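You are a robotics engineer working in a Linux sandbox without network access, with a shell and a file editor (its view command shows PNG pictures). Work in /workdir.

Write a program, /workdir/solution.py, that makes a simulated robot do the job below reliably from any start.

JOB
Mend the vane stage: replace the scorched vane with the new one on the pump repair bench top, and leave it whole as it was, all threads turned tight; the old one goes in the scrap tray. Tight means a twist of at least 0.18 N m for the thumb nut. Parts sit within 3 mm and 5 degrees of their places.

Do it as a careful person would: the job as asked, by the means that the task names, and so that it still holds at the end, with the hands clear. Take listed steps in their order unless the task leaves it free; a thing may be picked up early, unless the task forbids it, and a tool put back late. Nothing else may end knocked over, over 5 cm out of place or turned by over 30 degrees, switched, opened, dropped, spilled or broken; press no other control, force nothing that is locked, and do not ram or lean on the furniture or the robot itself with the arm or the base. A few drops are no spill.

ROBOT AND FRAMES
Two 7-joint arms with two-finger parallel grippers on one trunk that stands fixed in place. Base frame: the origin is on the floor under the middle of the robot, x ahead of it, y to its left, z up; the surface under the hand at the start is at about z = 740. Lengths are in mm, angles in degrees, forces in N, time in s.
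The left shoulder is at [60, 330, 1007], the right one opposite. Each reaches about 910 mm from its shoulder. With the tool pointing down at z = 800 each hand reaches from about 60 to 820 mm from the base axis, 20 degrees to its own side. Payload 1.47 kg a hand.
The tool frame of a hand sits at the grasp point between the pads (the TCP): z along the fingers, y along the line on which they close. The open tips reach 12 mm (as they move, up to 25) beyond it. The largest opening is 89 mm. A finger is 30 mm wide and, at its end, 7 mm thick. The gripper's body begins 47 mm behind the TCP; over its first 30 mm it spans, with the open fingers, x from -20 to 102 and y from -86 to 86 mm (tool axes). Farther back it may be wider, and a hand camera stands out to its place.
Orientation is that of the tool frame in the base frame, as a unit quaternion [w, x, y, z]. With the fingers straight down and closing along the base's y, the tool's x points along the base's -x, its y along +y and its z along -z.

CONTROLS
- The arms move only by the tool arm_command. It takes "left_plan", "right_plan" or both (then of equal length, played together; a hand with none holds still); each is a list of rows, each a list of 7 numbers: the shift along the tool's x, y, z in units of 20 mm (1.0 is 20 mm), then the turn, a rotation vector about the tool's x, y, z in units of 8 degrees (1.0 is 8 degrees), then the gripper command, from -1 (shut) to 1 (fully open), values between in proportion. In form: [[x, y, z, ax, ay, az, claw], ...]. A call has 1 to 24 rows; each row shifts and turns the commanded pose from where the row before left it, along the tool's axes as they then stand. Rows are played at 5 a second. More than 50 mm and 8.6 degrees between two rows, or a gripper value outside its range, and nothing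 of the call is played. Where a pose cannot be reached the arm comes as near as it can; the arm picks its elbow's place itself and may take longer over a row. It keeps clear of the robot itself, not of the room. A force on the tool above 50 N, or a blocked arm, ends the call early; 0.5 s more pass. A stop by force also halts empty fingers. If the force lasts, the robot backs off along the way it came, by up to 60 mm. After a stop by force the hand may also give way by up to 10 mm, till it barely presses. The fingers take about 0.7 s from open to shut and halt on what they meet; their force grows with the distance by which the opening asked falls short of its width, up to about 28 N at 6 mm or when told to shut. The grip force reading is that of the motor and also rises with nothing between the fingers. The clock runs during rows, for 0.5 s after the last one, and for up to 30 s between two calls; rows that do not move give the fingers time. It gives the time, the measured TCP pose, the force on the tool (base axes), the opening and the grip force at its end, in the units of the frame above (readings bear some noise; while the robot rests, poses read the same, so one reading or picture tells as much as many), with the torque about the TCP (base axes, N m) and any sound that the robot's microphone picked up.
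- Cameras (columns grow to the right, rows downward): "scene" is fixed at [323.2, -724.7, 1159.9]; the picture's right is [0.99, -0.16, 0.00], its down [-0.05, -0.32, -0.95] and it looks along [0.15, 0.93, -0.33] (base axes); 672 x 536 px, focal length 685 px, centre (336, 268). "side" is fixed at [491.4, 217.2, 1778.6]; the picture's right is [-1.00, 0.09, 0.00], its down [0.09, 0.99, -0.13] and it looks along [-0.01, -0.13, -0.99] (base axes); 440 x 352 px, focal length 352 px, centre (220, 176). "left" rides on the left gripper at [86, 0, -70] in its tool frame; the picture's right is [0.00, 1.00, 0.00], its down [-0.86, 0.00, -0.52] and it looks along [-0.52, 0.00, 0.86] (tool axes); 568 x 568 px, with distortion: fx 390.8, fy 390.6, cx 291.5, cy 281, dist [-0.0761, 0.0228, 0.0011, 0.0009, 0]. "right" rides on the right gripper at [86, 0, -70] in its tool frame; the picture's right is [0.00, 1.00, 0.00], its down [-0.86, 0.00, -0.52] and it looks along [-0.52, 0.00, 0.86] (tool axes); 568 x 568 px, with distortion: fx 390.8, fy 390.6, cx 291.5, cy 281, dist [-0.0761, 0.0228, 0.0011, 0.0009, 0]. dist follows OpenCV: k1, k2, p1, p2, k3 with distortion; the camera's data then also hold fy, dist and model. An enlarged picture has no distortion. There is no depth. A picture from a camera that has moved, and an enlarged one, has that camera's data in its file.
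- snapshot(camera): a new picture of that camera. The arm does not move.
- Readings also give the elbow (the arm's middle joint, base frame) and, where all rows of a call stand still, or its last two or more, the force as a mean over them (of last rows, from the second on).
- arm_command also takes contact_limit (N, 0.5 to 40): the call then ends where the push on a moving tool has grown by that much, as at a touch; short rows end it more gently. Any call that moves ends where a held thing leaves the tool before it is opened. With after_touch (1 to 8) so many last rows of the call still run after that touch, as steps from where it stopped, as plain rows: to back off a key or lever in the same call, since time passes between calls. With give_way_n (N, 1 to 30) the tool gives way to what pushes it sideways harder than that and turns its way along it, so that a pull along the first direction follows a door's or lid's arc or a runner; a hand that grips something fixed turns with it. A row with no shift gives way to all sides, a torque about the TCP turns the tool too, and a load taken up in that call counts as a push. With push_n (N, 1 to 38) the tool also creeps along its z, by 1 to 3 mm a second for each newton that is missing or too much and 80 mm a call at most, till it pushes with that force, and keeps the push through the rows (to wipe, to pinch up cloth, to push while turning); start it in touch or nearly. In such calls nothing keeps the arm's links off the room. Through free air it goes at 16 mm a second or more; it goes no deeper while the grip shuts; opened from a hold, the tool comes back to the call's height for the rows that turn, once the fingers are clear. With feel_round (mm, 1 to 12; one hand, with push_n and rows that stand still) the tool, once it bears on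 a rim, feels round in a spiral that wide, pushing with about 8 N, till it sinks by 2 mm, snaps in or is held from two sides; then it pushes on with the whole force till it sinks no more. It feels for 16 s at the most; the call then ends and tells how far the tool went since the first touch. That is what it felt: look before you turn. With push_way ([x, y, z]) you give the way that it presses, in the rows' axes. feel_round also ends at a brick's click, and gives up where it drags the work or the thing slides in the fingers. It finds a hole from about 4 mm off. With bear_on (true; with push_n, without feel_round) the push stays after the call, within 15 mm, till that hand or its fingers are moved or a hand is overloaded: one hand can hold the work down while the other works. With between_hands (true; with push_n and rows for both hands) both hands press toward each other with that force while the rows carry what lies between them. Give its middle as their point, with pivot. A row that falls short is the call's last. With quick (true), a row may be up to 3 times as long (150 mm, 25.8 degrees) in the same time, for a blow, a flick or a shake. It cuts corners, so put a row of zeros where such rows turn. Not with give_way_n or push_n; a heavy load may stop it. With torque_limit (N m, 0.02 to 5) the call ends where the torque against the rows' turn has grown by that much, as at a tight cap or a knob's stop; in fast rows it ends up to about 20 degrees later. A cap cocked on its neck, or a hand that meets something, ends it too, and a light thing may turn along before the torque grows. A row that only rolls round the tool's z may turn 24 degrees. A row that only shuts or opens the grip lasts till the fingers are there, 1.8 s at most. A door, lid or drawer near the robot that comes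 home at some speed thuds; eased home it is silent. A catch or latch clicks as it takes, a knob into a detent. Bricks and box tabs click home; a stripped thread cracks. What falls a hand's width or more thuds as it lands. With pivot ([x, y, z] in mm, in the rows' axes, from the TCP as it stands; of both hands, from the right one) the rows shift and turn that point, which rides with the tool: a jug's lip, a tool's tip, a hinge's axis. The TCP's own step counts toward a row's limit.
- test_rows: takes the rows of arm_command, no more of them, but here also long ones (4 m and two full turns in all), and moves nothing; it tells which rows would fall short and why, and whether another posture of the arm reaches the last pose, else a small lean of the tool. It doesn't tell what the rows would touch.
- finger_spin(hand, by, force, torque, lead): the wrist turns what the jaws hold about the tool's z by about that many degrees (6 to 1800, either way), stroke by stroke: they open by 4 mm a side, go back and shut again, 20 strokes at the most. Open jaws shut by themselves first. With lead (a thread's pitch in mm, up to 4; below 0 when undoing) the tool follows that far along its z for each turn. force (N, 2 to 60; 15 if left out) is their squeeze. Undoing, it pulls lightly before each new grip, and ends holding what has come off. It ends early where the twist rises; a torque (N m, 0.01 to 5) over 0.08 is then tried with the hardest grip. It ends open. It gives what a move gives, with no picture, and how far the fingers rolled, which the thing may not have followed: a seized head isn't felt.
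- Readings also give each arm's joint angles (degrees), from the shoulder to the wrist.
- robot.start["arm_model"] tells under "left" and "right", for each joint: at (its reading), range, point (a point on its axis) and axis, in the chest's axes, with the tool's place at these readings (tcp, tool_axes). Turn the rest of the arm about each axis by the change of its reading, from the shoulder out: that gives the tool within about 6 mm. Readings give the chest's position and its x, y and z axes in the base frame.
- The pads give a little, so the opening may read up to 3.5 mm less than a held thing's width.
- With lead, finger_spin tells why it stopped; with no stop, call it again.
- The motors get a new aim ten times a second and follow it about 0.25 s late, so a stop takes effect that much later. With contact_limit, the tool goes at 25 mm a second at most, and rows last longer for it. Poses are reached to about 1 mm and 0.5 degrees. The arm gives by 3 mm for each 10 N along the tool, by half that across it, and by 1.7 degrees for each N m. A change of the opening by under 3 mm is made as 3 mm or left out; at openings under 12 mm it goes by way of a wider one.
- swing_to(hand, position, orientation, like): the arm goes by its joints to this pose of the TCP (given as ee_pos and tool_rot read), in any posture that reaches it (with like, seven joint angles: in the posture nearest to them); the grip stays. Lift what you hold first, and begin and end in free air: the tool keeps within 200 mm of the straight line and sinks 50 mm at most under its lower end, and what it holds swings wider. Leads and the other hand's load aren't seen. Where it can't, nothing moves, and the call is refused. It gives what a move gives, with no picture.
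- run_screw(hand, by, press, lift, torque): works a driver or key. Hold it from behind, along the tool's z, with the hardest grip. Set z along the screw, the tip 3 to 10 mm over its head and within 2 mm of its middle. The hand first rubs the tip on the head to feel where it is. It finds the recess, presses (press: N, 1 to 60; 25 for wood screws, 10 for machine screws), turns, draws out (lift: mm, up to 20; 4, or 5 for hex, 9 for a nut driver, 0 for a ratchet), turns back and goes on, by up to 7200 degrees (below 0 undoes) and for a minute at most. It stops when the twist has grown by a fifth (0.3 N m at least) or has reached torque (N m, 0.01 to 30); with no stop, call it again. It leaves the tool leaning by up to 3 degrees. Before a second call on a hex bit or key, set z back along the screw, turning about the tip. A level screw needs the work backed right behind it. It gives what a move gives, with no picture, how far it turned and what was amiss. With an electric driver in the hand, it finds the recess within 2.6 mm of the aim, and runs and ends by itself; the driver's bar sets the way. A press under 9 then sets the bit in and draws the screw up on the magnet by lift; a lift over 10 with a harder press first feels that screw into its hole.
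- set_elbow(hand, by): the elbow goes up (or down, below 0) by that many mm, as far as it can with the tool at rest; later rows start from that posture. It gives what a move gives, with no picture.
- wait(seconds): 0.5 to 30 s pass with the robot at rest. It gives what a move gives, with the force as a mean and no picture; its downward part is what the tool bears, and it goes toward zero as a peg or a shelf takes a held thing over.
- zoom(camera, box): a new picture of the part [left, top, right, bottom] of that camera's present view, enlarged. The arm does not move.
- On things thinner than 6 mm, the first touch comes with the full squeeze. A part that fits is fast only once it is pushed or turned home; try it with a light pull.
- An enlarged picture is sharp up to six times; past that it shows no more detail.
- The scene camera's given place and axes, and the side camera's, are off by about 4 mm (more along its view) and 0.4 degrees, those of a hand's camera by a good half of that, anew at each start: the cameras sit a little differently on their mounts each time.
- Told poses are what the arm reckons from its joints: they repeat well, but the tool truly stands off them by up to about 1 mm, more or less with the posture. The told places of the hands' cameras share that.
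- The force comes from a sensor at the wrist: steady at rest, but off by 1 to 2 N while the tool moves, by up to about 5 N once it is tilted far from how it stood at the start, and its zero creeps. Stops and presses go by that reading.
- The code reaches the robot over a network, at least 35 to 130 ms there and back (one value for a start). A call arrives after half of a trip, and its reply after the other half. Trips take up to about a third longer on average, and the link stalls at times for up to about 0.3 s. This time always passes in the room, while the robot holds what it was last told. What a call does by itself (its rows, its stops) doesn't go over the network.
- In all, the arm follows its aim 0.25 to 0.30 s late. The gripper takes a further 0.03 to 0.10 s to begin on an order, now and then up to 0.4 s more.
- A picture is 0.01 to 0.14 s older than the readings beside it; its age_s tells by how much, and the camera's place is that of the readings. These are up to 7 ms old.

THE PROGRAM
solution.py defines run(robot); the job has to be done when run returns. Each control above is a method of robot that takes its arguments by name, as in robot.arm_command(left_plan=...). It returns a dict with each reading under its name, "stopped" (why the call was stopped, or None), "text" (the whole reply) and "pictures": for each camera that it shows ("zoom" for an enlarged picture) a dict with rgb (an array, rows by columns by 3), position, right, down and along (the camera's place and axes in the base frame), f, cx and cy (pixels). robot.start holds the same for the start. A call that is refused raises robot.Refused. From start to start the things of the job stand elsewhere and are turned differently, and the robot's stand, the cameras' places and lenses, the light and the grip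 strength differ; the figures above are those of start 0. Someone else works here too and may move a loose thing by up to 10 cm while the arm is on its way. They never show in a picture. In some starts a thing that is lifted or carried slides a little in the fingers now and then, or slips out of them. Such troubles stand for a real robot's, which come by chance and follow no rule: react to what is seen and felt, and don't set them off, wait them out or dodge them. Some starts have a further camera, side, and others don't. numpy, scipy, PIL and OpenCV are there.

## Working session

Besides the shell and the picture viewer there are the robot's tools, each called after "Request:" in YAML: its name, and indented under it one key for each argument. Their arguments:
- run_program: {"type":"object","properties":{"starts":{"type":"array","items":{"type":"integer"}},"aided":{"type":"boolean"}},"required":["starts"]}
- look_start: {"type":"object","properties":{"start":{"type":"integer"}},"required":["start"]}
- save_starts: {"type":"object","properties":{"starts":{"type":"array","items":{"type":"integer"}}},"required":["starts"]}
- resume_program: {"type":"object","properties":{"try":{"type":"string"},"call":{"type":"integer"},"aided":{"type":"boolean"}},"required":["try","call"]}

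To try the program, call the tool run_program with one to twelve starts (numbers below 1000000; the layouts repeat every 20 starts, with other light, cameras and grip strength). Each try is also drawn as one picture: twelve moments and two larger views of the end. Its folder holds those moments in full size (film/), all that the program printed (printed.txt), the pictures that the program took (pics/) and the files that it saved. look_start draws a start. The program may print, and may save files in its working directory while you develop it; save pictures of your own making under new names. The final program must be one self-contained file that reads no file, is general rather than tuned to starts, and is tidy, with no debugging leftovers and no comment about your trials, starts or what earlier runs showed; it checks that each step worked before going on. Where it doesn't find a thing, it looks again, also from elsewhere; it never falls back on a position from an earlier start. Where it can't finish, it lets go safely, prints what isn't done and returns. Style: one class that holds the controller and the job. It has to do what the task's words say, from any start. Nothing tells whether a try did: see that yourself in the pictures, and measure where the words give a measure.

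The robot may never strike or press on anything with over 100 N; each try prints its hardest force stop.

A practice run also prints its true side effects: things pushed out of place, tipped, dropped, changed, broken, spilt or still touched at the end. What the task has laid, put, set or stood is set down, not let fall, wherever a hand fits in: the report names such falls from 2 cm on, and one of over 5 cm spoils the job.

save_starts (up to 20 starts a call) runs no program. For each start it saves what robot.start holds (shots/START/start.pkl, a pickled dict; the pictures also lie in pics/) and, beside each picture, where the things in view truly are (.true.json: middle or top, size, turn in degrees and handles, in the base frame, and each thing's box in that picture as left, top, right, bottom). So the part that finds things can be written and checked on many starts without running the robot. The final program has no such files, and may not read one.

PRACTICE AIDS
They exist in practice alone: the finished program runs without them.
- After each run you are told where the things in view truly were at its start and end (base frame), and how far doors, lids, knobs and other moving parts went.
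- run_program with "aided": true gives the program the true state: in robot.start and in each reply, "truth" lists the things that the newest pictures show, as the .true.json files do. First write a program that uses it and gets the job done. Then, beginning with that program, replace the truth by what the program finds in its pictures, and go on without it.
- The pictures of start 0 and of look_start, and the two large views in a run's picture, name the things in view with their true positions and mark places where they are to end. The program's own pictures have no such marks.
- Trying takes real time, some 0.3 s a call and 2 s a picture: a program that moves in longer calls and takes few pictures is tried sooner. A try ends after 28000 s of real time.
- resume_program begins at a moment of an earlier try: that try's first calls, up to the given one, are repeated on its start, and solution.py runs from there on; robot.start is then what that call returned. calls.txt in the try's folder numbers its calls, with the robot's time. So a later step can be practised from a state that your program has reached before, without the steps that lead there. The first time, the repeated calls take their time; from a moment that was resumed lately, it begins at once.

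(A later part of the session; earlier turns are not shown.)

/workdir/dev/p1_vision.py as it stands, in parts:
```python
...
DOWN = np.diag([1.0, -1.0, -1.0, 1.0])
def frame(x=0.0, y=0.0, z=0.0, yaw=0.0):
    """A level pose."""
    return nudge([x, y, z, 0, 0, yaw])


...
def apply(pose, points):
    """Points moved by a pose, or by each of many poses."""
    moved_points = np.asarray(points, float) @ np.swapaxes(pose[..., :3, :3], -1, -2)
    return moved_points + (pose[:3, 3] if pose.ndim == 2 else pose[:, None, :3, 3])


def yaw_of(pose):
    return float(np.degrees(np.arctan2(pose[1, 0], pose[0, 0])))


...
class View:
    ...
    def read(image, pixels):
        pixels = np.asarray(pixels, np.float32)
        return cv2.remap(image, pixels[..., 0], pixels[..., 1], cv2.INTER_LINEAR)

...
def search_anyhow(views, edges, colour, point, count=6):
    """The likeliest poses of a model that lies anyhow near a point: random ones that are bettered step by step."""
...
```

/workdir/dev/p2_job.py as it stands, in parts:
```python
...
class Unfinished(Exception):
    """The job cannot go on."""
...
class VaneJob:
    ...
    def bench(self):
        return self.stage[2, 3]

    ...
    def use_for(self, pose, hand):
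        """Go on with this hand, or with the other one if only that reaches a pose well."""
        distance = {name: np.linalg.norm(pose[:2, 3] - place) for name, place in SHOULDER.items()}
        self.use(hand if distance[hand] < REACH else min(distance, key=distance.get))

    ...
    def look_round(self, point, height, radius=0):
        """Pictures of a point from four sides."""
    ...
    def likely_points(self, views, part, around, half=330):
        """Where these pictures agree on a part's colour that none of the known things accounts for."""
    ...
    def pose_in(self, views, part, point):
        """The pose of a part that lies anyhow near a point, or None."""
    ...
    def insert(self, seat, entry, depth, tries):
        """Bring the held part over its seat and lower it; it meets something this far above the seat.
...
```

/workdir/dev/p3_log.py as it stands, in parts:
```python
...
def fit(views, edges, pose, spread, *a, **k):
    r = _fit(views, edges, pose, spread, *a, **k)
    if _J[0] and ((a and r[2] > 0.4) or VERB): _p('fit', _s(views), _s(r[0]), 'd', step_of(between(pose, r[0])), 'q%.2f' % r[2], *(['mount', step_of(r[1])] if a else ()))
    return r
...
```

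```bash
cd /workdir; sed -n 480,1060p dev/p2_job.py
```

```text
        """Bring the open hand over a pose of a part, where the camera sees it."""
        arrived = self.travel(frame(z=50) @ pose @ part.hold)
        if self.reading("grip_width") < 45:
            self.grip(max(part.opening, 50))
        return arrived

    def locate(self, part):
        """Hover over a part and measure where it is. Tells whether it stands upright where it was left."""
        if part.pose[2, 2] < 0.999:
            return False
        for _ in range(2):
            self.hover(part, self.handiest(part, part.pose))
            pose = self.part_in(self.look(apply(part.pose, (0, 0, 15)), part.size + 25), part, part.pose, 15)
            if pose is None:
                return False
            near, part.pose = gap(pose, part.pose) < 8, pose
            if near:
                break
        return True

    def seen_at(self, part, pose, spread):
        """Hover over a pose. Gives the part's pose if it is seen near there, else None."""
        self.hover(part, pose)
        view = self.look(apply(pose, (0, 0, 15)), part.size * 1.2 + 14)
        found, _, score = fit([view], part.edges, pose, spread, reaches=(4, 3, 2, 1.2, 0.7))
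        return found if score > 0.5 and view.share(part.colour, apply(found, part.face)) > 0.2 else None

    def look_round(self, point, height, radius=0):
        """Pictures of a point from four sides."""
        spot = frame(*point[:2], self.bench + height)
        side = -1 if self.wind(self.aim[self.hand]) < 0 else 1
        self.travel(frame(z=30) @ self.aim[self.hand])
        self.grip(89)
        views = []
        for turn in (130, 45, -45, -130):
            tool = spot @ frame(yaw=self.bearing(spot) + side * turn) @ frame(25) @ DOWN
            out = tool[:2, 3] - SHOULDER[self.hand]
            tool[:2, 3] -= out * max(1 - REACH / np.linalg.norm(out), 0)
            self.travel(tool)
            views.append(self.look(point, radius) if radius else self.look())
        return views

    def likely_points(self, views, part, around, half=330):
        """Where these pictures agree on a part's colour that none of the known things accounts for."""
        rotor, flange = (self.stage, STAGE_BLOCKS[3]), (self.stage, STAGE_BLOCKS[2])
        nuts = [(other.pose, other.blocks[0]) for other in self.nuts if other is not part]
        alike = {"yellow": [(self.tray, TRAY_BLOCK), *nuts],
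                 "orange": [(self.tray, TRAY_BLOCK), (self.stage @ frame(21), (11, 3, 70, 75, 0)), *nuts],
                 "white": [rotor, flange, (self.holder, HOLDER_BLOCKS[0])],
                 "dark": [rotor, *nuts], "red": []}[part.colour]
        for view in views:
            for pose, (length, width, bottom, top, _) in alike:
                view.hide(apply(pose, box_corners((-length - 2, length + 2), (-width - 2, width + 2), (bottom, top))))
        ticks, heights = np.arange(-half, half + 1, 3.0), self.bench + np.arange(6, 105, 8)
        points = np.stack(np.meshgrid(ticks + around[0], ticks + around[1], heights, indexing="ij"), -1)
        evidence = []
        for height in heights:
            maps = [view.plan(frame(*around[:2], height), half, 1.0) for view in views]
            votes = sum((score_marks(image) if part is self.old else colours(image)[part.colour]) * seen
                        for image, seen in maps)
            agreed = (votes / (sum(seen for _, seen in maps) + 0.7)).astype(np.float32)[::3, ::3] ** 2
            evidence.append(cv2.GaussianBlur(agreed, (0, 0), part.size / 6))
        behind = points[..., 0] > self.stage[0, 3] + LEAFLET_STEPS[0][0]
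        floor = np.where(behind[..., 0], self.bench, self.floor(points[:, :, 0], part.size / 2, part))
        evidence = np.dstack(evidence) * (points[..., 2] < floor[..., None] + 30)
        evidence /= (1 + np.linalg.norm(points[..., :2] - around[:2], axis=-1) / 200) * (1 + 3 * behind)
        found = []
        while len(found) < 3 and evidence.max() > 0.004:
            found.append(points[np.unravel_index(evidence.argmax(), evidence.shape)])
            evidence[np.linalg.norm(points[..., :2] - found[-1][:2], axis=-1) < part.size + 20] = 0
        return found

    def pose_in(self, views, part, point):
        """The pose of a part that lies anyhow near a point, or None."""
        best, best_score = None, 0.45
        for guess in search_anyhow(views, part.rims, part.colour, point):
            pose, _, score = fit(views, part.rims, guess, (2, 2, 2, 5, 5, 5), reaches=(2, 1.2, 0.7))
            points = apply(pose, part.rims[:, :3])
            room = np.minimum(self.room(points, part), points[:, 2] - self.bench)
            if score > best_score:
                best, best_score = pose, score
        return best, best_score

    def seek(self, part):
        """Find a part that has gone astray, however it lies."""
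        raise Unfinished(f"the {part.name} was not found")

    # Handling parts

    def reach_for(self, part, tool):
        """Bring the open fingers down around an upright part. Tells whether they got there."""
        if not self.travel(frame(z=50) @ tool):
            return False
        self.play(self.rows_grip(part.opening) + self.rows_to(frame(z=30) @ tool))
        self.settle(frame(z=22) @ tool)
        if self.feel_to(tool) < 2:
            self.settle(tool)
            return True
        self.rise(35)
        return False

    def close_on(self, part, pose, grip):
        """Shut the fingers on two faces of a part. Tells whether they hold it."""
        opening = self.reading("grip_width")
        self.grip(0)
        if not -4.5 < self.reading("grip_width") - grip.width < 3:
            self.grip(opening)
            self.feel_to(self.aim[self.hand] @ frame(z=-40))
            return False
        faces = between(self.tool(), pose @ grip.pose)
        side = np.sign(faces[1, 1])
        square = Rotation.align_vectors([(0, side, 0)], [faces[:3, 1]])[0].as_matrix()
        if part in (self.old, self.new):
            faces[:3, :3] = square @ faces[:3, :3]
        faces[1, 3] = 0
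        self.held, self.grasp, self.width = part, faces @ np.linalg.inv(grip.pose), grip.width
        return True

    def take(self, part, pose, hold):
        """Take an upright part and lift it clear of what it stands on. Tells whether that worked."""
        return self.reach_for(part, pose @ hold) and self.close_on(part, pose, part.grips[0]) and self.lift()

    def lift(self, force=14):
        """Draw the held part up off the stage, or back off the bench; let it go if it is held back."""
        part, tool = self.held, self.aim[self.hand]
        points = apply(tool, self.load())
        foot = points[:, 2].min()
        if foot > self.bench + 40:
            target = frame(z=max(self.floor(points, 3, part).max() + 4 - foot, 8)) @ tool
        else:
            target = tool @ frame(z=-14 - 50 * np.hypot(*tool[:2, 2]))
        if self.feel_to(target, force) < 3:
            return True
        self.feel_to(tool)
        self.release(tool @ self.grasp)
        return False

    def fetch(self, part):
        """Take a part from where it stands. If it does not stand there, see that it stands somewhere."""
        if self.locate(part):
            return self.take(part, self.handiest(part, part.pose), part.hold)
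        self.recover(part)
        return False

    def tool_for(self, pose):
        """The pose of the tool that brings the held part to a pose."""
        return pose @ np.linalg.inv(self.grasp)

    def check_grasp(self):
        """Look at the held part, which may have slid between the pads."""
        part, pose = self.held, self.tool() @ self.grasp
        view = self.look(apply(pose, (0, 0, 12)), part.size * 1.3 + 14)
        spread = (2, 0.5, 2, 0.3, 3, 0.5 if part.period == 180 else 0)
        pose, _, score = fit([view], part.rims if part is self.new else part.edges, pose, spread,
                             reaches=(5, 3, 2, 1.2, 0.7))
        if score > 0.7:
            self.grasp = between(self.tool(), pose)

    def release(self, pose):
        """Let the held part go at a pose, and draw the hand up."""
        part, self.held = self.held, None
        part.pose = pose
        self.play(self.rows_grip(min(self.width + 12, 89)) + self.rows_to(frame(z=50) @ self.aim[self.hand]))

    @staticmethod
    def righting(part, grasp):
        """The way down in the tool's frame that holds a part most nearly upright, and the lean that is left."""
        options = []
        for foot in (-grasp[:3, 2], grasp[:3, 2])[:1 + part.either_way_up]:
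            down = sloped(np.clip(np.degrees(np.arctan2(-foot[0], foot[2])), *TILTS),
                          np.clip(np.degrees(np.arcsin(np.clip(foot[1], -1, 1))), -20, 20))
            options.append((down, float(np.degrees(np.arccos(min(down @ foot, 1))))))
        return min(options, key=lambda option: option[1])

    def set_down_poses(self):
        """Poses of the tool that set the held part down on a free place of the bench, the best first."""
        part, now = self.held, self.aim[self.hand]
        down, lean = self.righting(part, self.grasp)
        down = down if lean < part.totter else -now[2, :3]
        load, hand = self.load(), gripper(max(part.opening, min(self.width + 12, 89)))
        middle = apply(self.grasp, part.middle)
        spots = box_corners(range(-180, -29, 15), range(-210, 211, 15), (0,)) + self.stage[:3, 3]
        options = []
        for turn in range(-180, 180, 30):
            tool = hanging(down, yaw_of(now) + turn)
            tool[:3, 3] = -apply(tool, middle) * (1, 1, 0) + (0, 0, (load @ down).max())
            tools = np.array([frame(*spot) @ tool for spot in spots])
            room = np.minimum(self.room(apply(tools, load[::2]), part).min(axis=1),
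                              self.room(apply(tools, hand), part).min(axis=1) + 15)
            for tool, spot, free in zip(tools, spots, room):
                if free > 22 and np.linalg.norm(spot[:2] - SHOULDER[self.hand]) < REACH - 20:
                    cost = 0.1 * gap(tool, now) + 0.05 * abs(turn) + self.strain(tool) - 0.4 * min(free, 42)
                    options.append((cost, tool))
        return [tool for _, tool in sorted(options, key=lambda option: option[0])]

    def park(self):
        """Set the held part down on the bench, upright if the grasp allows."""
        part, tried = self.held, []
        for tool in self.set_down_poses():
            if len(tried) < 4 and all(gap(tool, other) > 60 for other in tried):
                tried.append(tool)
                if self.travel(frame(z=LOOSE + 7) @ tool) and 0.5 < self.feel_to(frame(z=-4) @ tool, force=4) < 22:
                    pose = self.tool() @ self.grasp
                    return self.release(frame(*apply(pose, part.middle)[:2], self.bench, yaw_of(pose)))
        raise Unfinished(f"no place was found for the {part.name}")

    def parked(self, part):
        """Whether a part is seen to stand upright on the bench."""
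        return abs(part.pose[2, 3] - self.bench) < 2 and self.locate(part)

    def holds(self, part, grip, tool):
        """Ways to take a part by two faces with the tool turned thus: poses, and their merits apart from room."""
        opening = min(grip.width + 12, 89)
        tip, down, hand = finger_length(grip.width), -tool[2, :3], gripper(opening)
        step = 1.5 if min(grip.half) < 4 and grip.width < 40 else 3
        shifts = box_corners(np.arange(-27, 28, step), (0,), np.arange(-tip - 15, 0, step))
        face = box_corners(np.linspace(-1, 1, 7), (0,), np.linspace(-1, 1, 13)) * (grip.half[0], 0, grip.half[1])
        on_pad = apply(between(tool, part.pose @ grip.pose), face) - shifts[:, None]
        area = ((abs(on_pad[..., 0]) < 14.5) & (on_pad[..., 2] < tip - 0.5)).mean(axis=1) * 4 * np.prod(grip.half)
        points = apply(between(tool, part.pose), part.rims[:, :3])
        merits = np.sqrt(area.clip(0, 70)) * 1.5 - 8 * (1 - down[2]) - 15 * abs(down[1]) - self.strain(tool)
        upright, lean = self.righting(part, between(tool, part.pose))
        if lean < part.totter and part is not self.old:
            fall = (hand @ upright).max() + shifts @ upright - (points @ upright).max()
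            merits += 25 - 5 * lean / part.totter - (fall + 2).clip(0, 20)
        lowest = tool[2, 3] - (hand @ down).max() - shifts @ down
        good = (area > 12) & (lowest > self.bench + 0.5)
        return np.array([tool @ frame(*shift) for shift in shifts[good]]), merits[good]

    def best_hold(self, part):
        """The best way to take a part that lies anyhow: the faces and the pose of the tool; None if there is none."""
        best, best_merit = None, -np.inf
        for grip in part.grips:
            faces = part.pose @ grip.pose
            for across in (faces[:3, 1], -faces[:3, 1]) if abs(faces[2, 1]) < 0.65 else ():
                ahead = np.cross(across, (0, 0, -1)) / np.hypot(*across[:2])
                plumb = frame(*faces[:3, 3])
                plumb[:3, :3] = np.column_stack([ahead, across, np.cross(ahead, across)])
                for pitch in range(TILTS[0], TILTS[1] + 1, 15):
                    tools, merits = self.holds(part, grip, plumb @ nudge([0, 0, 0, 0, pitch, 0]))
                    if len(tools):
                        room = self.room(apply(tools, gripper(min(grip.width + 12, 89))))
                        merits -= ((3 - room).clip(0, 6) ** 2).sum(axis=1) / 12 + 30 * (room.min(axis=1) < 0)
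                        merits -= sum(6 * (abs(step_of(between(tools[0], failed))[3:]).max() < 12)
                                      for failed in self.failed_holds)
                        if merits.max() > best_merit:
                            best, best_merit = (grip, tools[merits.argmax()]), merits.max()
        return best

    def pick_up(self, part):
        """Take a part however it lies, and lift it. Tells whether that worked."""
        hold = self.best_hold(part)
        if hold is None:
            raise Unfinished(f"the {part.name} lies where the fingers cannot get at it")
        grip, tool = hold
        self.failed_holds.append(tool)
        self.grip(min(grip.width + 12, 89))
        before = tool @ frame(z=-45)
        if not self.travel(before) or self.feel_to(before) > 3:
            return False
        self.settle(before)
        short = self.feel_to(tool @ frame(z=2), force=4)
        if short > 6:
            self.feel_to(before)
            return False
        if short > 0.5:
            self.move(frame(z=0.7) @ self.tool())
        if not (self.close_on(part, part.pose, grip) and self.lift()):
            return False
        self.failed_holds.clear()
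        return True

    def recover(self, part):
        """Find a part that has gone astray and, unless it stands upright with room around it, set it so."""
        hand = self.hand
        self.seek(part)
        tool = self.handiest(part, part.pose) @ part.hold
        free = (part.pose[2, 2] > 0.999 and abs(part.pose[2, 3] - self.bench) < 2
                and self.room(apply(tool, gripper(part.opening)), part).min() > 3
                and np.linalg.norm(tool[:2, 3] - SHOULDER[hand]) < REACH)
        with suppress(Lost):
            if not free and self.pick_up(part):
                self.park()
        self.use(hand)

    def probe(self, seat, depth, tries):
        """Lower the held part to this height over its seat, at one offset after the other till it gets there."""
        start = self.tool()[2, 3] - self.tool_for(seat)[2, 3]
        for x, y in tries:
            tool = self.tool_for(seat @ frame(x, y))
            self.settle(frame(z=start) @ tool)
            height = self.feel_to(frame(z=depth - 3) @ tool, force=6) - 3
            if height < 2.5:
                return True
            start = min(start, depth + height + 2)
            self.rise(2)
        return False

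    def insert(self, seat, entry, depth, tries):
        """Bring the held part over its seat and lower it; it meets something this far above the seat.

        If it does not go in, it is set aside again.
        """
        if self.travel(frame(z=entry + 14) @ self.tool_for(seat)):
            self.check_grasp()
            self.move(frame(z=entry + 5) @ self.tool_for(seat))
            if self.probe(seat, depth(), tries):
                return True
        if self.lift():
            self.park()
        return False

    def onto_studs(self, seat):
        tries = [(0, 0), (1.3, 0), (-1.3, 0), (0, 1.3), (0, -1.3), (2.6, 0), (-2.6, 0)]
        return self.insert(seat, self.bench + STUD_TOP - seat[2, 3], lambda: 0, tries)

    def seat_of(self, part, stage=None):
        """A part's place on the stage, turned the way that suits the wrist."""
        seat = (self.stage if stage is None else stage) @ part.seat
        turn = self.grasp[:3, :3].T if self.held is part else np.eye(3)
        return min((seat @ frame(yaw=yaw) for yaw in range(0, 360, part.period)),
                   key=lambda option: abs(self.wind(option @ np.block([[turn, np.zeros((3, 1))], [0, 0, 0, 1]]))))

    # The thumb nuts

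    def nut_pose(self, part, rise, wind):
        """The pose of a nut on its stud, turned so that the wrist that holds it is wound this far."""
        seat = self.stage @ part.seat
        return frame(*seat[:2, 3], seat[2, 3] + rise, self.bearing(seat) + wind)

    def nut_rise(self, part):
        """Look how far a nut on its stud stands above the cover. None if it is not there."""
        seat = self.nut_pose(part, 0, np.clip(self.wind(self.aim[self.hand]), -STROKE / 2, STROKE / 2))
        self.hover(part, seat)
        view = self.look(apply(seat, (0, 0, 15)), 28)
        fits = [fit([view], part.edges, frame(z=rise) @ seat, (0.3, 0.3, 2, 0, 0, 0)) for rise in (0, 3, 6)]
        pose, _, score = max(fits, key=lambda result: result[2])
        if score > 0.5 and view.share(part.colour, apply(pose, part.face)) > 0.2:
            part.pose = pose
            return pose[2, 3] - seat[2, 3]
        return None

    def regrip(self, part, rise, wind):
        """Let a nut on its stud go and roll the wrist. Gives the rows that take it again."""
        tool = self.nut_pose(part, rise, wind) @ part.hold
        rows = self.rows_grip(part.opening) + self.rows_round(wind - self.wind(self.aim[self.hand]))
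        self.play(rows + self.rows_to(tool))
        return (self.rows_true() if self.miss() > 0.65 else []) + self.rows_grip(0)

    def stroke(self, part, rise, angle, **limits):
        """Turn a nut on its stud with a new grip, following the thread. Tells whether it went all the way."""
        rows = self.regrip(part, rise, -angle / 2)
        turned = self.play(rows + self.rows_round(angle, PITCH * angle / 360), **limits)
        if abs(self.reading("grip_width") - part.grips[0].width) > 4:
            raise Lost
        return turned

    def unscrew(self, part, rise):
        """Turn a nut off its stud and lift it. Tells whether it came off."""
        if not self.reach_for(part, self.nut_pose(part, rise, -STROKE / 2) @ part.hold):
            return False
        for height in np.arange(min(rise, THREAD), THREAD + 0.4, PITCH * STROKE / 360):
            self.stroke(part, height, STROKE)
        return self.close_on(part, self.nut_pose(part, THREAD, STROKE / 2), part.grips[0]) and self.lift(force=6)

    def run_down(self, part, rise):
        """Turn a nut down its stud till the twist rises."""
        for height in np.arange(rise, -2.5, -PITCH * STROKE / 360):
            if not self.stroke(part, max(height, 0.3), -STROKE, torque_limit=0.1) and height < 1.5:
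                return True
        return False

    def twist(self):
        return float(self.reading("wrist_torque")[2])

    def tighten(self, part):
        """Turn a seated nut on in small steps till the twist is high enough."""
        best = 0.0
        for _ in range(3):
            rows = self.regrip(part, 0, 40)
            zero = self.twist()
            self.play(rows)
            twists = []
            while len(twists) < 20 and best < TIGHT:
                self.play(self.rows_round(-4))
                twists.append(self.twist() - zero)
                best = max(best, float(np.median(([0, 0] + twists)[-3:])))
            if best > 0.8 * TIGHT:
                return True
        return False

    # The vanes

    def find_slot(self):
        """Look at the open stage. Gives its pose with x from the vane that stands out to the other one."""
        for height, turn in ((150, 0), (150, 180), (190, 90)):
            self.travel(frame(z=height) @ self.seat_of(self.ring) @ frame(z=-46, yaw=turn) @ DOWN)
            self.grip(64)
            view = self.look(apply(self.stage, (0, 0, 80)), 68)
            pose, _, score = max((fit([view], OPEN_EDGES, self.stage @ frame(yaw=flip), (1, 1, 0, 0, 0, 1))
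                                  for flip in (0, 180)), key=lambda result: result[2])
            if score > 0.5:
                return pose
        raise Unfinished("the rotor was not found")

    def out_of_slot(self, part, slot, pose):
        """Take a vane from its slot, with the fingers between the rotor and the stud."""
        tool = min((slot @ frame(-32.3, 0, 83, yaw) @ DOWN for yaw in (0, 180)), key=lambda t: abs(self.wind(t)))
        return self.take(part, pose, between(pose, tool))

    def into_slot(self, slot):
        """Lower the held vane into its slot till the finger tips rest on the rotor, and let it slide home."""
        def depth():
            return max(self.grasp[2, 3] * -1 + 29 + finger_length(6), 0)

        seat = self.seat_of(self.new, slot)
        if self.insert(seat, 29, depth, [(0, across) for across in (0, 0.9, -0.9, 1.8, -1.8)]):
            self.release(seat)

    def scrap(self):
        """Lay the held vane in the tray."""
        for _ in range(4):
            tray = self.tray
            tool = frame(*tray[:2, 3], self.bench, self.bearing(tray) - 110) @ DOWN
            tool = frame(z=np.vstack([self.load(), gripper(self.width)])[:, 2].max() + 3) @ tool
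            self.travel(frame(z=LOOSE + 7) @ tool)
            self.travel(frame(z=130) @ tool)
            self.find_tray(self.look())
            if gap(tray, self.tray) < 20:
                self.travel(frame(z=LOOSE + 7) @ tool)
                self.feel_to(frame(z=-6) @ tool, force=3)
                return self.release(self.tool() @ self.grasp)
        raise Unfinished("the scrap tray does not stay in its place")

    def scrapped(self):
        return gap(self.old.pose, self.tray) < 40

    # The steps of the job

    def undo(self, part):
        """Turn a nut off its stud and lay it aside."""
        self.use_for(self.stage @ part.seat, "right")
        for _ in range(TRIES):
            with suppress(Lost):
                rise = self.nut_rise(part)
                if rise is None:
                    self.recover(part)
                elif self.unscrew(part, rise):
                    self.park()
            if self.parked(part):
                return
        raise Unfinished("a thumb nut does not come off")

    def take_off(self, part):
        """Lift a part off the studs and lay it aside."""
        self.use_for(self.stage, "right")
        part.pose = self.seat_of(part)
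        for _ in range(TRIES):
            with suppress(Lost):
                if self.fetch(part):
                    self.park()
            if self.parked(part):
                return
        raise Unfinished(f"the {part.name} does not come off")

    def take_out_vane(self):
        part = self.old
        self.use("left")
        slot = self.find_slot()
        seat = self.seat_of(part, slot)
        for _ in range(TRIES):
            with suppress(Lost):
                pose = self.seen_at(part, seat, (2, 0.3, 0.3, 0, 0, 1))
                if pose is not None:
                    part.pose = pose
                    taken = self.out_of_slot(part, slot, pose)
                elif part.pose is None:
                    raise Unfinished("no scorched vane was seen in the rotor")
                else:
                    self.seek(part)
                    taken = not self.scrapped() and self.pick_up(part)
                if taken:
                    self.scrap()
            if self.scrapped():
                return
        raise Unfinished("the scorched vane is not in the scrap tray")

    def put_in_vane(self):
        part = self.new
        self.use("right")
        slot, pose = self.find_slot(), None
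        for _ in range(TRIES):
            with suppress(Lost):
                if self.fetch(part) if pose is None else self.out_of_slot(part, slot, pose):
                    self.into_slot(slot)
            seat = self.seat_of(part, slot)
            pose = self.seen_at(part, seat, (2, 1, 0.3, 0, 0, 4))
            if pose is not None:
                part.pose = pose
                off = step_of(between(seat, pose))
                if np.linalg.norm(off[:3]) < 1.6 and abs(off[5]) < 3:
                    return
        raise Unfinished("the new vane is not in its slot")

    def put_on(self, part):
        """Bring a part from the bench down over the studs."""
        self.use_for(self.stage, "right")
        for _ in range(TRIES):
            with suppress(Lost):
                if self.fetch(part) and self.onto_studs(self.seat_of(part)):
                    self.release(self.seat_of(part))
            seat = self.seat_of(part)
            pose = self.seen_at(part, seat, (1, 1, 1, 1, 1, 1))
            if pose is not None:
                part.pose = pose
                off = step_of(between(seat, pose))
                if np.linalg.norm(off[:3]) < 2.5 and np.linalg.norm(off[3:5]) < 3:
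                    return
        raise Unfinished(f"the {part.name} is not in its place")

    def screw_on(self, part):
        """Put a nut on its stud, run it down and tighten it."""
        self.use_for(self.stage @ part.seat, "right")
        rise = None
        for _ in range(TRIES):
            tight = False
            with suppress(Lost):
                if rise is not None:
                    ready = self.reach_for(part, self.nut_pose(part, rise, STROKE / 2) @ part.hold)
                else:
                    rise = THREAD
                    ready = self.fetch(part) and self.onto_studs(self.seat_for_nut(part))
                    self.held = None
                tight = ready and self.run_down(part, rise) and self.tighten(part)
            self.grip(part.opening)
            rise = self.nut_rise(part)
            if tight and rise is not None and rise < 1:
                return
        raise Unfinished("a thumb nut is not tight")

    def seat_for_nut(self, part):
        """Where the held nut meets its thread, turned as the hand holds it."""
        turn = yaw_of(self.tool() @ self.grasp) - yaw_of(self.tool())
        return self.nut_pose(part, THREAD, np.clip(self.wind(self.tool()), -STROKE / 2, STROKE / 2) + turn)

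    def get_ready(self):
        self.find_stage()
        self.use("left")
        self.survey()
        self.find_tray(self.first_views["left"])
        self.stages["right"] = self.stage
        self.use("right")
        self.survey()
        self.find_new_vane()

    def mend(self):
        self.get_ready()
        for part in self.nuts:
            self.undo(part)
        self.take_off(self.cover)
        self.take_off(self.ring)
        self.take_out_vane()
        self.put_in_vane()
        self.put_on(self.ring)
        self.put_on(self.cover)
        for part in self.nuts:
            self.screw_on(part)
        self.rest()


def run(robot):
    job = VaneJob(robot)
    try:
        job.mend()
    except Unfinished as reason:
        print("Not done:", reason)
```

```bash
cd /workdir; cat dev/p3_log.py dev/mk.sh dev/e3.py dev/t5.py dev/lv.py; ls runs | tail -12
```

```text
# ---- development logging (not part of the final program)
import functools, pickle, traceback, time as _time
np.set_printoptions(precision=2, suppress=True, linewidth=200)
_J = [None]; _D = [0]; _N = [0]; _T = [None]
def _s(v):
    if callable(v): return ''
    if isinstance(v, Part): return v.name
    if isinstance(v, Grip): return 'grip%d' % v.width
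    if isinstance(v, View): return 'v%d' % getattr(v, 'n', -1)
    if isinstance(v, np.ndarray) and v.shape == (4, 4):
        t = np.degrees(v[:2, 2])
        return '<%.1f %.1f %.1f y%.1f%s>' % (*v[:3, 3], yaw_of(v), ' t%.1f,%.1f' % tuple(t) if abs(t).max() > .25 else '')
    if isinstance(v, np.ndarray): return str(v) if v.size < 13 else '[%d]' % len(v)
    if isinstance(v, (list, tuple)): return '(' + ','.join(_s(x) for x in v) + ')' if len(v) < 7 else '[%d]' % len(v)
    if isinstance(v, (float, np.floating)): return '%.2f' % v
    return str(v)
def _p(*a): print('%6.1f' % _J[0].state['time_s'], ' ' * _D[0] + ' '.join(str(x) for x in a))
def _wrap(name, enter):
    f = getattr(VaneJob, name)
    @functools.wraps(f)
    def g(self, *a, **k):
        _J[0] = self
        if enter: _p('>', name, self.hand, *map(_s, a))
        _D[0] += 1
        try: r = f(self, *a, **k)
        except BaseException as e:
            _D[0] -= 1; _p('!', name, type(e).__name__, e); raise
        _D[0] -= 1
        if not enter or r is not None: _p(name, *(map(_s, a) if not enter else ()), '=', _s(r), *(['at', _s(self.tool()), 'F', self.reading('ft_force'), 'w', self.reading('grip_width')] if name in ('feel_to', 'close_on') else ()))
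        return r
    setattr(VaneJob, name, g)
for _n in 'undo screw_on tighten take_off put_on take_out_vane put_in_vane scrap park insert release recover seek pick_up'.split():
    if hasattr(VaneJob, _n): _wrap(_n, True)
for _n in 'tray_in part_in close_on lift feel_to seen_at nut_rise find_slot best_hold run_down'.split():
    if hasattr(VaneJob, _n): _wrap(_n, False)
_travel = VaneJob.travel
def _travel2(self, t):
    r = _travel(self, t)
    if not r: _p('TRAVEL SHORT', _s(t), 'at', _s(self.tool()), 'J', self.reading('joint angles'))
    return r
VaneJob.travel = _travel2
_cg = VaneJob.check_grasp
def _cg2(self):
    global VERB
    VERB = 1; _cg(self); VERB = 0
VaneJob.check_grasp = _cg2
_look = VaneJob.look
def _look2(self, *a, **k):
    v = _look(self, *a, **k); _N[0] += 1; v.n = _N[0]
    d = dict(v.__dict__); d.pop('smooth'); d['rgb'] = cv2.imencode('.png', v.rgb)[1]; d['clear'] = cv2.imencode('.png', v.clear)[1]
    d.update(tool=self.tool(), truth=_T[0], t=self.state['time_s'], hand=self.hand, stage=self.stage, tray=self.tray, holder=self.holder, poses=[p.pose for p in (*self.nuts,self.cover,self.ring,self.old,self.new)], held=self.held and self.held.name, grasp=self.grasp)
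    pickle.dump(d, open('v%03d.pkl' % v.n, 'wb'))
    if _T[0] and self.held:
        for t in _T[0]:
            if 'centre' in t and np.linalg.norm(np.array(t['centre']) - self.tool()[:3, 3]) < 45: _p('TRUE', t['name'], np.array(t['centre']) - self.tool()[:3, 3], t['yaw'], t['tilt'], t['foot_top_z'])
    return v
VaneJob.look = _look2
_fit = fit; VERB = 0
def fit(views, edges, pose, spread, *a, **k):
    r = _fit(views, edges, pose, spread, *a, **k)
    if _J[0] and ((a and r[2] > 0.4) or VERB): _p('fit', _s(views), _s(r[0]), 'd', step_of(between(pose, r[0])), 'q%.2f' % r[2], *(['mount', step_of(r[1])] if a else ()))
    return r
class _Robot:
    def __init__(s, r): s._r = r; s.start = r.start; s.Refused = r.Refused
    def __getattr__(s, n):
        f = getattr(s._r, n)
        def g(**k):
            r = f(**k)
            if n in ('snapshot', 'zoom'): _T[0] = r.get('truth')
            elif _J[0]:
                h = _J[0].hand
                ex = [l for l in r['text'].split('\n') if l.strip() and not l.startswith(('left', 'right', 'chest', 'time', 'stop'))]
                F = np.linalg.norm(r[h + '_ft_force'])
                if (r['stopped'] and 'contact_limit' not in k) or ex or F > 9 or 'left the tool' in (r['stopped'] or ''): _p('#', (r['stopped'] or '')[:50], ex or '', 'F', r[h + '_ft_force'], 'w', r[h + '_grip_width'], r[h + '_ee_pos'], 'J', r[h + '_joint angles'])
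            return r
        return g
_tw = VaneJob.twist
def _tw2(self):
    v = _tw(self); print('%.2f' % v, end=' '); return v
VaneJob.twist = _tw2
_run = run
def run(robot):
    import builtins, sys
    log = open('log.txt', 'w'); out = sys.stdout; sys.stdout = log; t0 = _time.time()
    try: _run(_Robot(robot))
    except Exception: traceback.print_exc(file=log)
    finally: sys.stdout = out; log.close()
    L = open('log.txt').read().split('\n')
    print('\n'.join(l[:150] for l in L if ' ! ' in l or 'Not done' in l or 'Error' in l)[-700:]); print('end t', _J[0].state['time_s'], 'real %.0f' % (_time.time() - t0))
cd /workdir; cat dev/p1_vision.py dev/p2_job.py > dev/final.py
if [ "$1" = final ]; then cp dev/final.py solution.py; else cat dev/final.py dev/p3_log.py $2 > solution.py; fi
python3 -m py_compile solution.py && echo ok

import random
def _drop(job, part, target, lo, hi, rng):
    """carry towards target and open the fingers once the part is d mm from where it started"""
    d = rng.uniform(lo, hi); start = job.aim[job.hand]; play = job.play
    def cut(rows, **k):
        p = start.copy(); n = len(rows) - 1
        for i, r in enumerate(rows):
            p = p @ nudge(np.r_[r[:3] * 20, r[3:6] * 8])
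            if np.linalg.norm(p[:3, 3] - start[:3, 3]) > d: n = max(i - 1, 0); break
        rows = [r.copy() for r in rows[:n + 2]]
        for r in rows[n:]: r[6] = 1
        job.held = None; job.claw[job.hand] = 1.0
        play(rows); job.aim[job.hand] = hanging(sloped(0), yaw_of(job.tool())); job.aim[job.hand][:3, 3] = job.tool()[:3, 3]
        raise Lost
    job.play = cut; grasp = job.grasp
    try: job.travel(target)
    except Lost: pass
    del job.play
    part.pose = job.tool() @ grasp
    _p('DROPPED', part.name, 'd%.0f' % d, 'at rel', part.pose[:3, 3] - job.stage[:3, 3])
def _truth(job, part, at):
    name = {'new vane': 'vane'}.get(part.name, part.name)
    T = [t for t in _T[0] or [] if t['name'] == name]
    return min(T, key=lambda t: np.linalg.norm(np.array(t['centre'][:2]) - at[:2])) if T else None
def _shoot(job, part):
    at = part.pose[:3, 3].copy(); part.pose = None; n0 = _N[0] + 1; found = []
    look = job.look
    def lk(*a):
        v = look(*a); t = _truth(job, part, at)
        if t: found.append(t)
        return v
    job.look = lk
    job.look_round(at, 230)
    if found:
        t = min(found, key=lambda t: np.linalg.norm(np.array(t['centre'][:2]) - at[:2])); c = np.array(t['centre'])
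        job.look_round(c + (3, -3, 0), c[2] - job.bench + 135, part.size + 32)
        _p('CASE', part.name, 'views', n0, 'rel', c - job.stage[:3, 3], 'tilt', t['tilt'], 'yaw', t['yaw'], np.array(t['foot_top_z']) - job.bench)
        pickle.dump(dict(name=part.name, at=at, n0=n0, truth=t), open('case%03d.pkl' % n0, 'wb'))
        part.pose = frame(c[0], c[1], t['foot_top_z'][0], t['yaw'])
    else: _p('CASE', part.name, 'not seen')
    del job.look
def _run(robot):
    job = VaneJob(robot); _J[0] = job
    rng = random.Random(int(sum(robot.start['right_ee_pos']) * 10))
    job.get_ready()
    for p in job.nuts:
        job.use_for(p.pose, 'right')
        try:
            if job.unscrew(p, job.nut_rise(p)): _drop(job, p, job.set_down_poses()[0], 10, 90, rng)
        except Lost: _p('NATURAL')
        _shoot(job, p)
    for p in (job.cover, job.ring):
        job.use_for(job.stage, 'right'); p.pose = job.seat_of(p)
        try:
            if not job.locate(p): _p('blocked'); return
            if job.take(p, job.handiest(p, p.pose), p.hold): _drop(job, p, job.set_down_poses()[0], 50, 120, rng)
        except Lost: _p('NATURAL')
        _shoot(job, p)
    job.use('left'); slot = job.find_slot(); p = job.old; p.pose = job.seat_of(p, slot)
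    try:
        if job.out_of_slot(p, slot, p.pose): _drop(job, p, frame(*job.tray[:2, 3], job.bench + 80, -100) @ DOWN, 30, 220, rng)
    except Lost: _p('NATURAL')
    _shoot(job, p)
    job.use('right'); p = job.new
    try:
        if job.fetch(p): _drop(job, p, frame(z=45) @ job.tool_for(job.seat_of(p, slot)), 100, 260, rng)
    except Lost: _p('NATURAL')
    _shoot(job, p)
import sys,time; sys.path.insert(0,'/workdir/dev')
from lv import *
def mkjob(v,name,at):
    j=VaneJob.__new__(VaneJob); j.hand=v.hand; j.stages={v.hand:v.stage}; j.tray=v.tray; j.holder=v.holder; j.held=None; j.failed_holds=[]
    j.nuts,j.cover,j.ring=[nut(-1),nut(1)],cover(),ring(); j.old,j.new=vane("scorched vane","dark"),vane("new vane","orange")
    P=(*j.nuts,j.cover,j.ring,j.old,j.new)
    for p,q in zip(P,v.poses): p.pose=q
    j.aim={v.hand:v.tool}
    return j,[p for p in P if p.name==name and p.pose is None][0]
if __name__=='__main__':
  ims=[];names=[]
  for f in sorted(glob.glob('/workdir/runs/%s*/case*.pkl'%sys.argv[1])):
    c=pickle.load(open(f,'rb')); r=f.split('/')[-2]
    if len(sys.argv)>3 and sys.argv[3] not in c['name']: continue
    vs=[V(r,c['n0']+k) for k in range(8)]; j,p=mkjob(vs[0],c['name'],c['at']); tc=np.array(c['truth']['centre']); t=time.time()
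    o='%s %d %-13s'%(r[4:],c['n0'],c['name'])
    if '1' in sys.argv[2]:
        pts=j.likely_points(vs[:4],p,c['at']); o+=' '.join(str((q-tc).round().astype(int)) for q in pts)+' %.1fs'%(time.time()-t)
    if '2' in sys.argv[2]:
        t=time.time(); P,q=j.pose_in(vs[4:],p,tc+(6,-5,7))
        if P is None: print(o,'None'); continue
        m=apply(P,(0,0,p.rims[:,2].max()/2))
        o+=' | q%.2f d%s tilt %.0f (%d) %.1fs'%(q,(m-tc).round(1),np.degrees(np.arccos(P[2,2])),c['truth']['tilt'],time.time()-t)
        v=vs[5]; e=moved(P,p.rims); ims.append(over(v,e[v.faces(e)],1)); names.append(o[:10])
    print(o)
  if ims: mos(ims,'/workdir/v.png',6,310,names)
import sys,pickle,glob; sys.path.insert(0,'/workdir/dev')
from final import *
from mos import mos
from tv import over
np.set_printoptions(precision=2,suppress=True,linewidth=170)
def V(run,n):
    d=pickle.load(open(glob.glob(f'/workdir/runs/{run}*')[0]+'/v%03d.pkl'%n,'rb')); v=View.__new__(View); v.__dict__.update(d)
    v.rgb=cv2.imdecode(d['rgb'],-1); v.clear=cv2.imdecode(d['clear'],-1); v.smooth=cv2.GaussianBlur(v.rgb.astype(np.float32),(0,0),0.8); return v
if __name__=='__main__':
    run=sys.argv[1]; ns=[int(a) for a in sys.argv[2:]]
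    mos([V(run,n).rgb for n in ns],'/workdir/v.png',min(4,len(ns)),470,['%s v%d'%(run,n) for n in ns])
017_start1
017_start3
017_start4
017_start7
018_start0
018_start3
018_start4
018_start5
019_start6
019_start7
019_start8
019_start9
```

```bash
cd /workdir; python3 - <<'E'
import re
s=open('dev/p2_job.py').read()
a=s.index('    def pose_in(self'); b=s.index('    # Handling parts')
s=s[:a]+'''    def pose_in(self, views, part, point):
        """The pose of a part that lies anyhow near a point, or None."""
        fits = [fit(views, part.rims, guess, (2, 2, 2, 5, 5, 5), reaches=(2, 1.2, 0.7))
                for guess in search_anyhow(views, part.rims, part.colour, point)]
        pose, _, score = max(fits, key=lambda result: result[2])
        if score < 0.45:
            return None
        if part.either_way_up and pose[2, 2] < 0:
            pose = pose @ frame(*2 * part.middle) @ DOWN
        if pose[2, 2] > 0.995 and pose[2, 3] < self.bench + 3:
            pose = frame(*apply(pose, part.middle)[:2], self.bench, yaw_of(pose))
        return pose

    def seek(self, part):
        """Find a part that has gone astray, however it lies: first where it was lost, then all over the bench."""
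        lost, top = part.pose[:3, 3], apply(self.stage, (0, 0, 90))
        part.pose = None
        for around in (lost, *(top + (-100, y, 0) for y in (-220, 220, 0, -420, 420))):
            self.use_for(frame(*around), self.hand)
            points = self.likely_points(self.look_round(around, 230), part, around)
            if around is lost and np.linalg.norm((lost - top)[:2]) < 90:
                points.insert(1, top)
            for point in points:
                self.use_for(frame(*point), self.hand)
                views = self.look_round(point, max(point[2] - self.bench + 135, 165), part.size + 32)
                part.pose = self.pose_in(views, part, point)
                if part.pose is not None:
                    return
        raise Unfinished(f"the {part.name} was not found")

'''+s[b:]
open('dev/p2_job.py','w').write(s)
s=open('dev/p3_log.py').read()
s=s.replace("'tray_in part_in close_on","'tray_in part_in pose_in likely_points close_on")
open('dev/p3_log.py','w').write(s)
E
sh dev/mk.sh
```

```text
ok
```

Request:
run_program:
  starts: [0,3,4,5]
  aided: true

```text
start 0: the program ran to its end; ended at 1062 s after 805 calls; force stops 1, the hardest at 50 N; side effects: none; picture: runs/020_start0/film.png
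truly, at the start (base frame, mm): vane middle [506.0, -200.0, 758.0], turned -90.0 degrees; stator ring middle [446.0, 50.0, 801.0], turned -90.0 degrees; end cover middle [446.0, 50.0, 828.0], turned -90.0 degrees; thumb nut middle [446.0, 100.0, 830.0], turned -90.0 degrees; thumb nut middle [446.0, 0.0, 830.0], turned -90.0 degrees; scrap top [547.0, 359.0, 744.0], turned -123.0 degrees; vane stage leaflet middle [719.0, 28.0, 873.0], turned -77.0 degrees; scrap tray middle [547.0, 359.0, 752.0], turned -123.0 degrees
truly, at the end (base frame, mm): vane middle [446.0, 21.0, 795.0], turned 34.0 degrees; vane middle [446.0, 71.0, 800.0], turned -90.0 degrees; stator ring middle [342.0, 259.0, 755.0], turned -103.0 degrees; end cover middle [297.0, 51.0, 752.0], turned -90.0 degrees; thumb nut middle [423.0, 202.0, 747.0], turned 117.0 degrees; thumb nut middle [401.0, -99.0, 747.0], turned 125.0 degrees; scorched vane middle [541.0, 364.0, 758.0], turned -106.0 degrees; scrap top [547.0, 359.0, 744.0], turned -123.0 degrees; vane stage leaflet middle [719.0, 28.0, 873.0], turned -77.0 degrees; scrap tray middle [547.0, 359.0, 752.0], turned -123.0 degrees
 507.7  ! insert Lost 
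 649.1  ! insert Lost 
 939.2  ! insert Lost 
1061.7 ! put_on Unfinished the stator ring is not in its place
Not done: the stator ring is not in its place
end t 1061.7 real 497

start 3: the program ran to its end; ended at 495 s after 342 calls; force stops 0; side effects: none; picture: runs/020_start3/film.png
truly, at the start (base frame, mm): vane middle [556.0, -250.0, 758.0], turned -90.0 degrees; stator ring middle [496.0, 0.0, 801.0], turned -90.0 degrees; end cover middle [496.0, 0.0, 828.0], turned -90.0 degrees; thumb nut middle [496.0, 50.0, 830.0], turned -90.0 degrees; thumb nut middle [496.0, -50.0, 830.0], turned -90.0 degrees; scrap top [486.0, 325.0, 744.0], turned -70.0 degrees; scrap tray middle [486.0, 325.0, 752.0], turned -70.0 degrees; vane stage leaflet middle [759.0, -41.0, 873.0], turned -76.0 degrees
truly, at the end (base frame, mm): vane middle [556.0, -250.0, 758.0], turned -90.0 degrees; stator ring middle [451.0, -178.0, 755.0], turned -120.0 degrees; end cover middle [345.0, 46.0, 752.0], turned -120.0 degrees; thumb nut middle [466.0, 151.0, 747.0], turned 122.0 degrees; thumb nut middle [376.0, -45.0, 747.0], turned 125.0 degrees; scorched vane middle [495.0, -20.0, 800.0], turned -90.0 degrees; scrap top [486.0, 325.0, 744.0], turned -70.0 degrees; vane stage leaflet middle [759.0, -41.0, 873.0], turned -76.0 degrees; scrap tray middle [486.0, 325.0, 752.0], turned -70.0 degrees
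 292.2   ! feel_to Lost 
 292.2  ! lift Lost 
 495.3 ! take_out_vane Unfinished the scorched vane is not in the scrap tray
Not done: the scorched vane is not in the scrap tray
end t 495.3 real 226

start 4: the program ran to its end; ended at 824 s after 598 calls; force stops 0; side effects: none; picture: runs/020_start4/film.png
truly, at the start (base frame, mm): vane middle [606.0, -350.0, 758.0], turned -90.0 degrees; stator ring middle [546.0, -100.0, 801.0], turned -90.0 degrees; end cover middle [546.0, -100.0, 828.0], turned -90.0 degrees; thumb nut middle [546.0, -50.0, 830.0], turned -90.0 degrees; thumb nut middle [546.0, -150.0, 830.0], turned -90.0 degrees; scrap top [573.0, 181.0, 744.0], turned -108.0 degrees; scrap tray middle [573.0, 181.0, 752.0], turned -108.0 degrees
truly, at the end (base frame, mm): vane middle [549.0, -128.0, 800.0], turned -90.0 degrees; vane middle [546.0, -79.0, 800.0], turned -90.0 degrees; stator ring middle [546.0, -99.0, 827.0], turned -90.0 degrees; end cover middle [398.0, -54.0, 752.0], turned -120.0 degrees; thumb nut middle [517.0, 51.0, 747.0], turned 113.0 degrees; thumb nut middle [427.0, -144.0, 747.0], turned 104.0 degrees; scorched vane middle [575.0, 191.0, 758.0], turned -126.0 degrees; scrap top [573.0, 181.0, 744.0], turned -108.0 degrees; vane stage leaflet middle [795.0, -146.0, 873.0], turned -79.0 degrees; scrap tray middle [573.0, 181.0, 752.0], turned -108.0 degrees
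 823.8 ! put_on Unfinished the stator ring is not in its place
Not done: the stator ring is not in its place
end t 823.8 real 399

start 5: the program ran to its end; ended at 641 s after 399 calls; force stops 0; side effects: none; picture: runs/020_start5/film.png
truly, at the start (base frame, mm): vane middle [556.0, -350.0, 758.0], turned -90.0 degrees; stator ring middle [496.0, -100.0, 801.0], turned -90.0 degrees; end cover middle [496.0, -100.0, 828.0], turned -90.0 degrees; thumb nut middle [496.0, -50.0, 830.0], turned -90.0 degrees; thumb nut middle [496.0, -150.0, 830.0], turned -90.0 degrees; scrap top [539.0, 199.0, 744.0], turned -61.0 degrees; scrap tray middle [539.0, 199.0, 752.0], turned -61.0 degrees
truly, at the end (base frame, mm): vane middle [496.0, -121.0, 800.0], turned -90.0 degrees; stator ring middle [496.0, -100.0, 801.0], turned -90.0 degrees; end cover middle [496.0, -100.0, 828.0], turned -90.0 degrees; thumb nut middle [496.0, -50.0, 830.0], turned 95.0 degrees; thumb nut middle [496.0, -150.0, 830.0], turned 75.0 degrees; scorched vane middle [540.0, 206.0, 758.0], turned -125.0 degrees; scrap top [539.0, 199.0, 744.0], turned -61.0 degrees; scrap tray middle [539.0, 199.0, 752.0], turned -61.0 degrees

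end t 641.4 real 315
```

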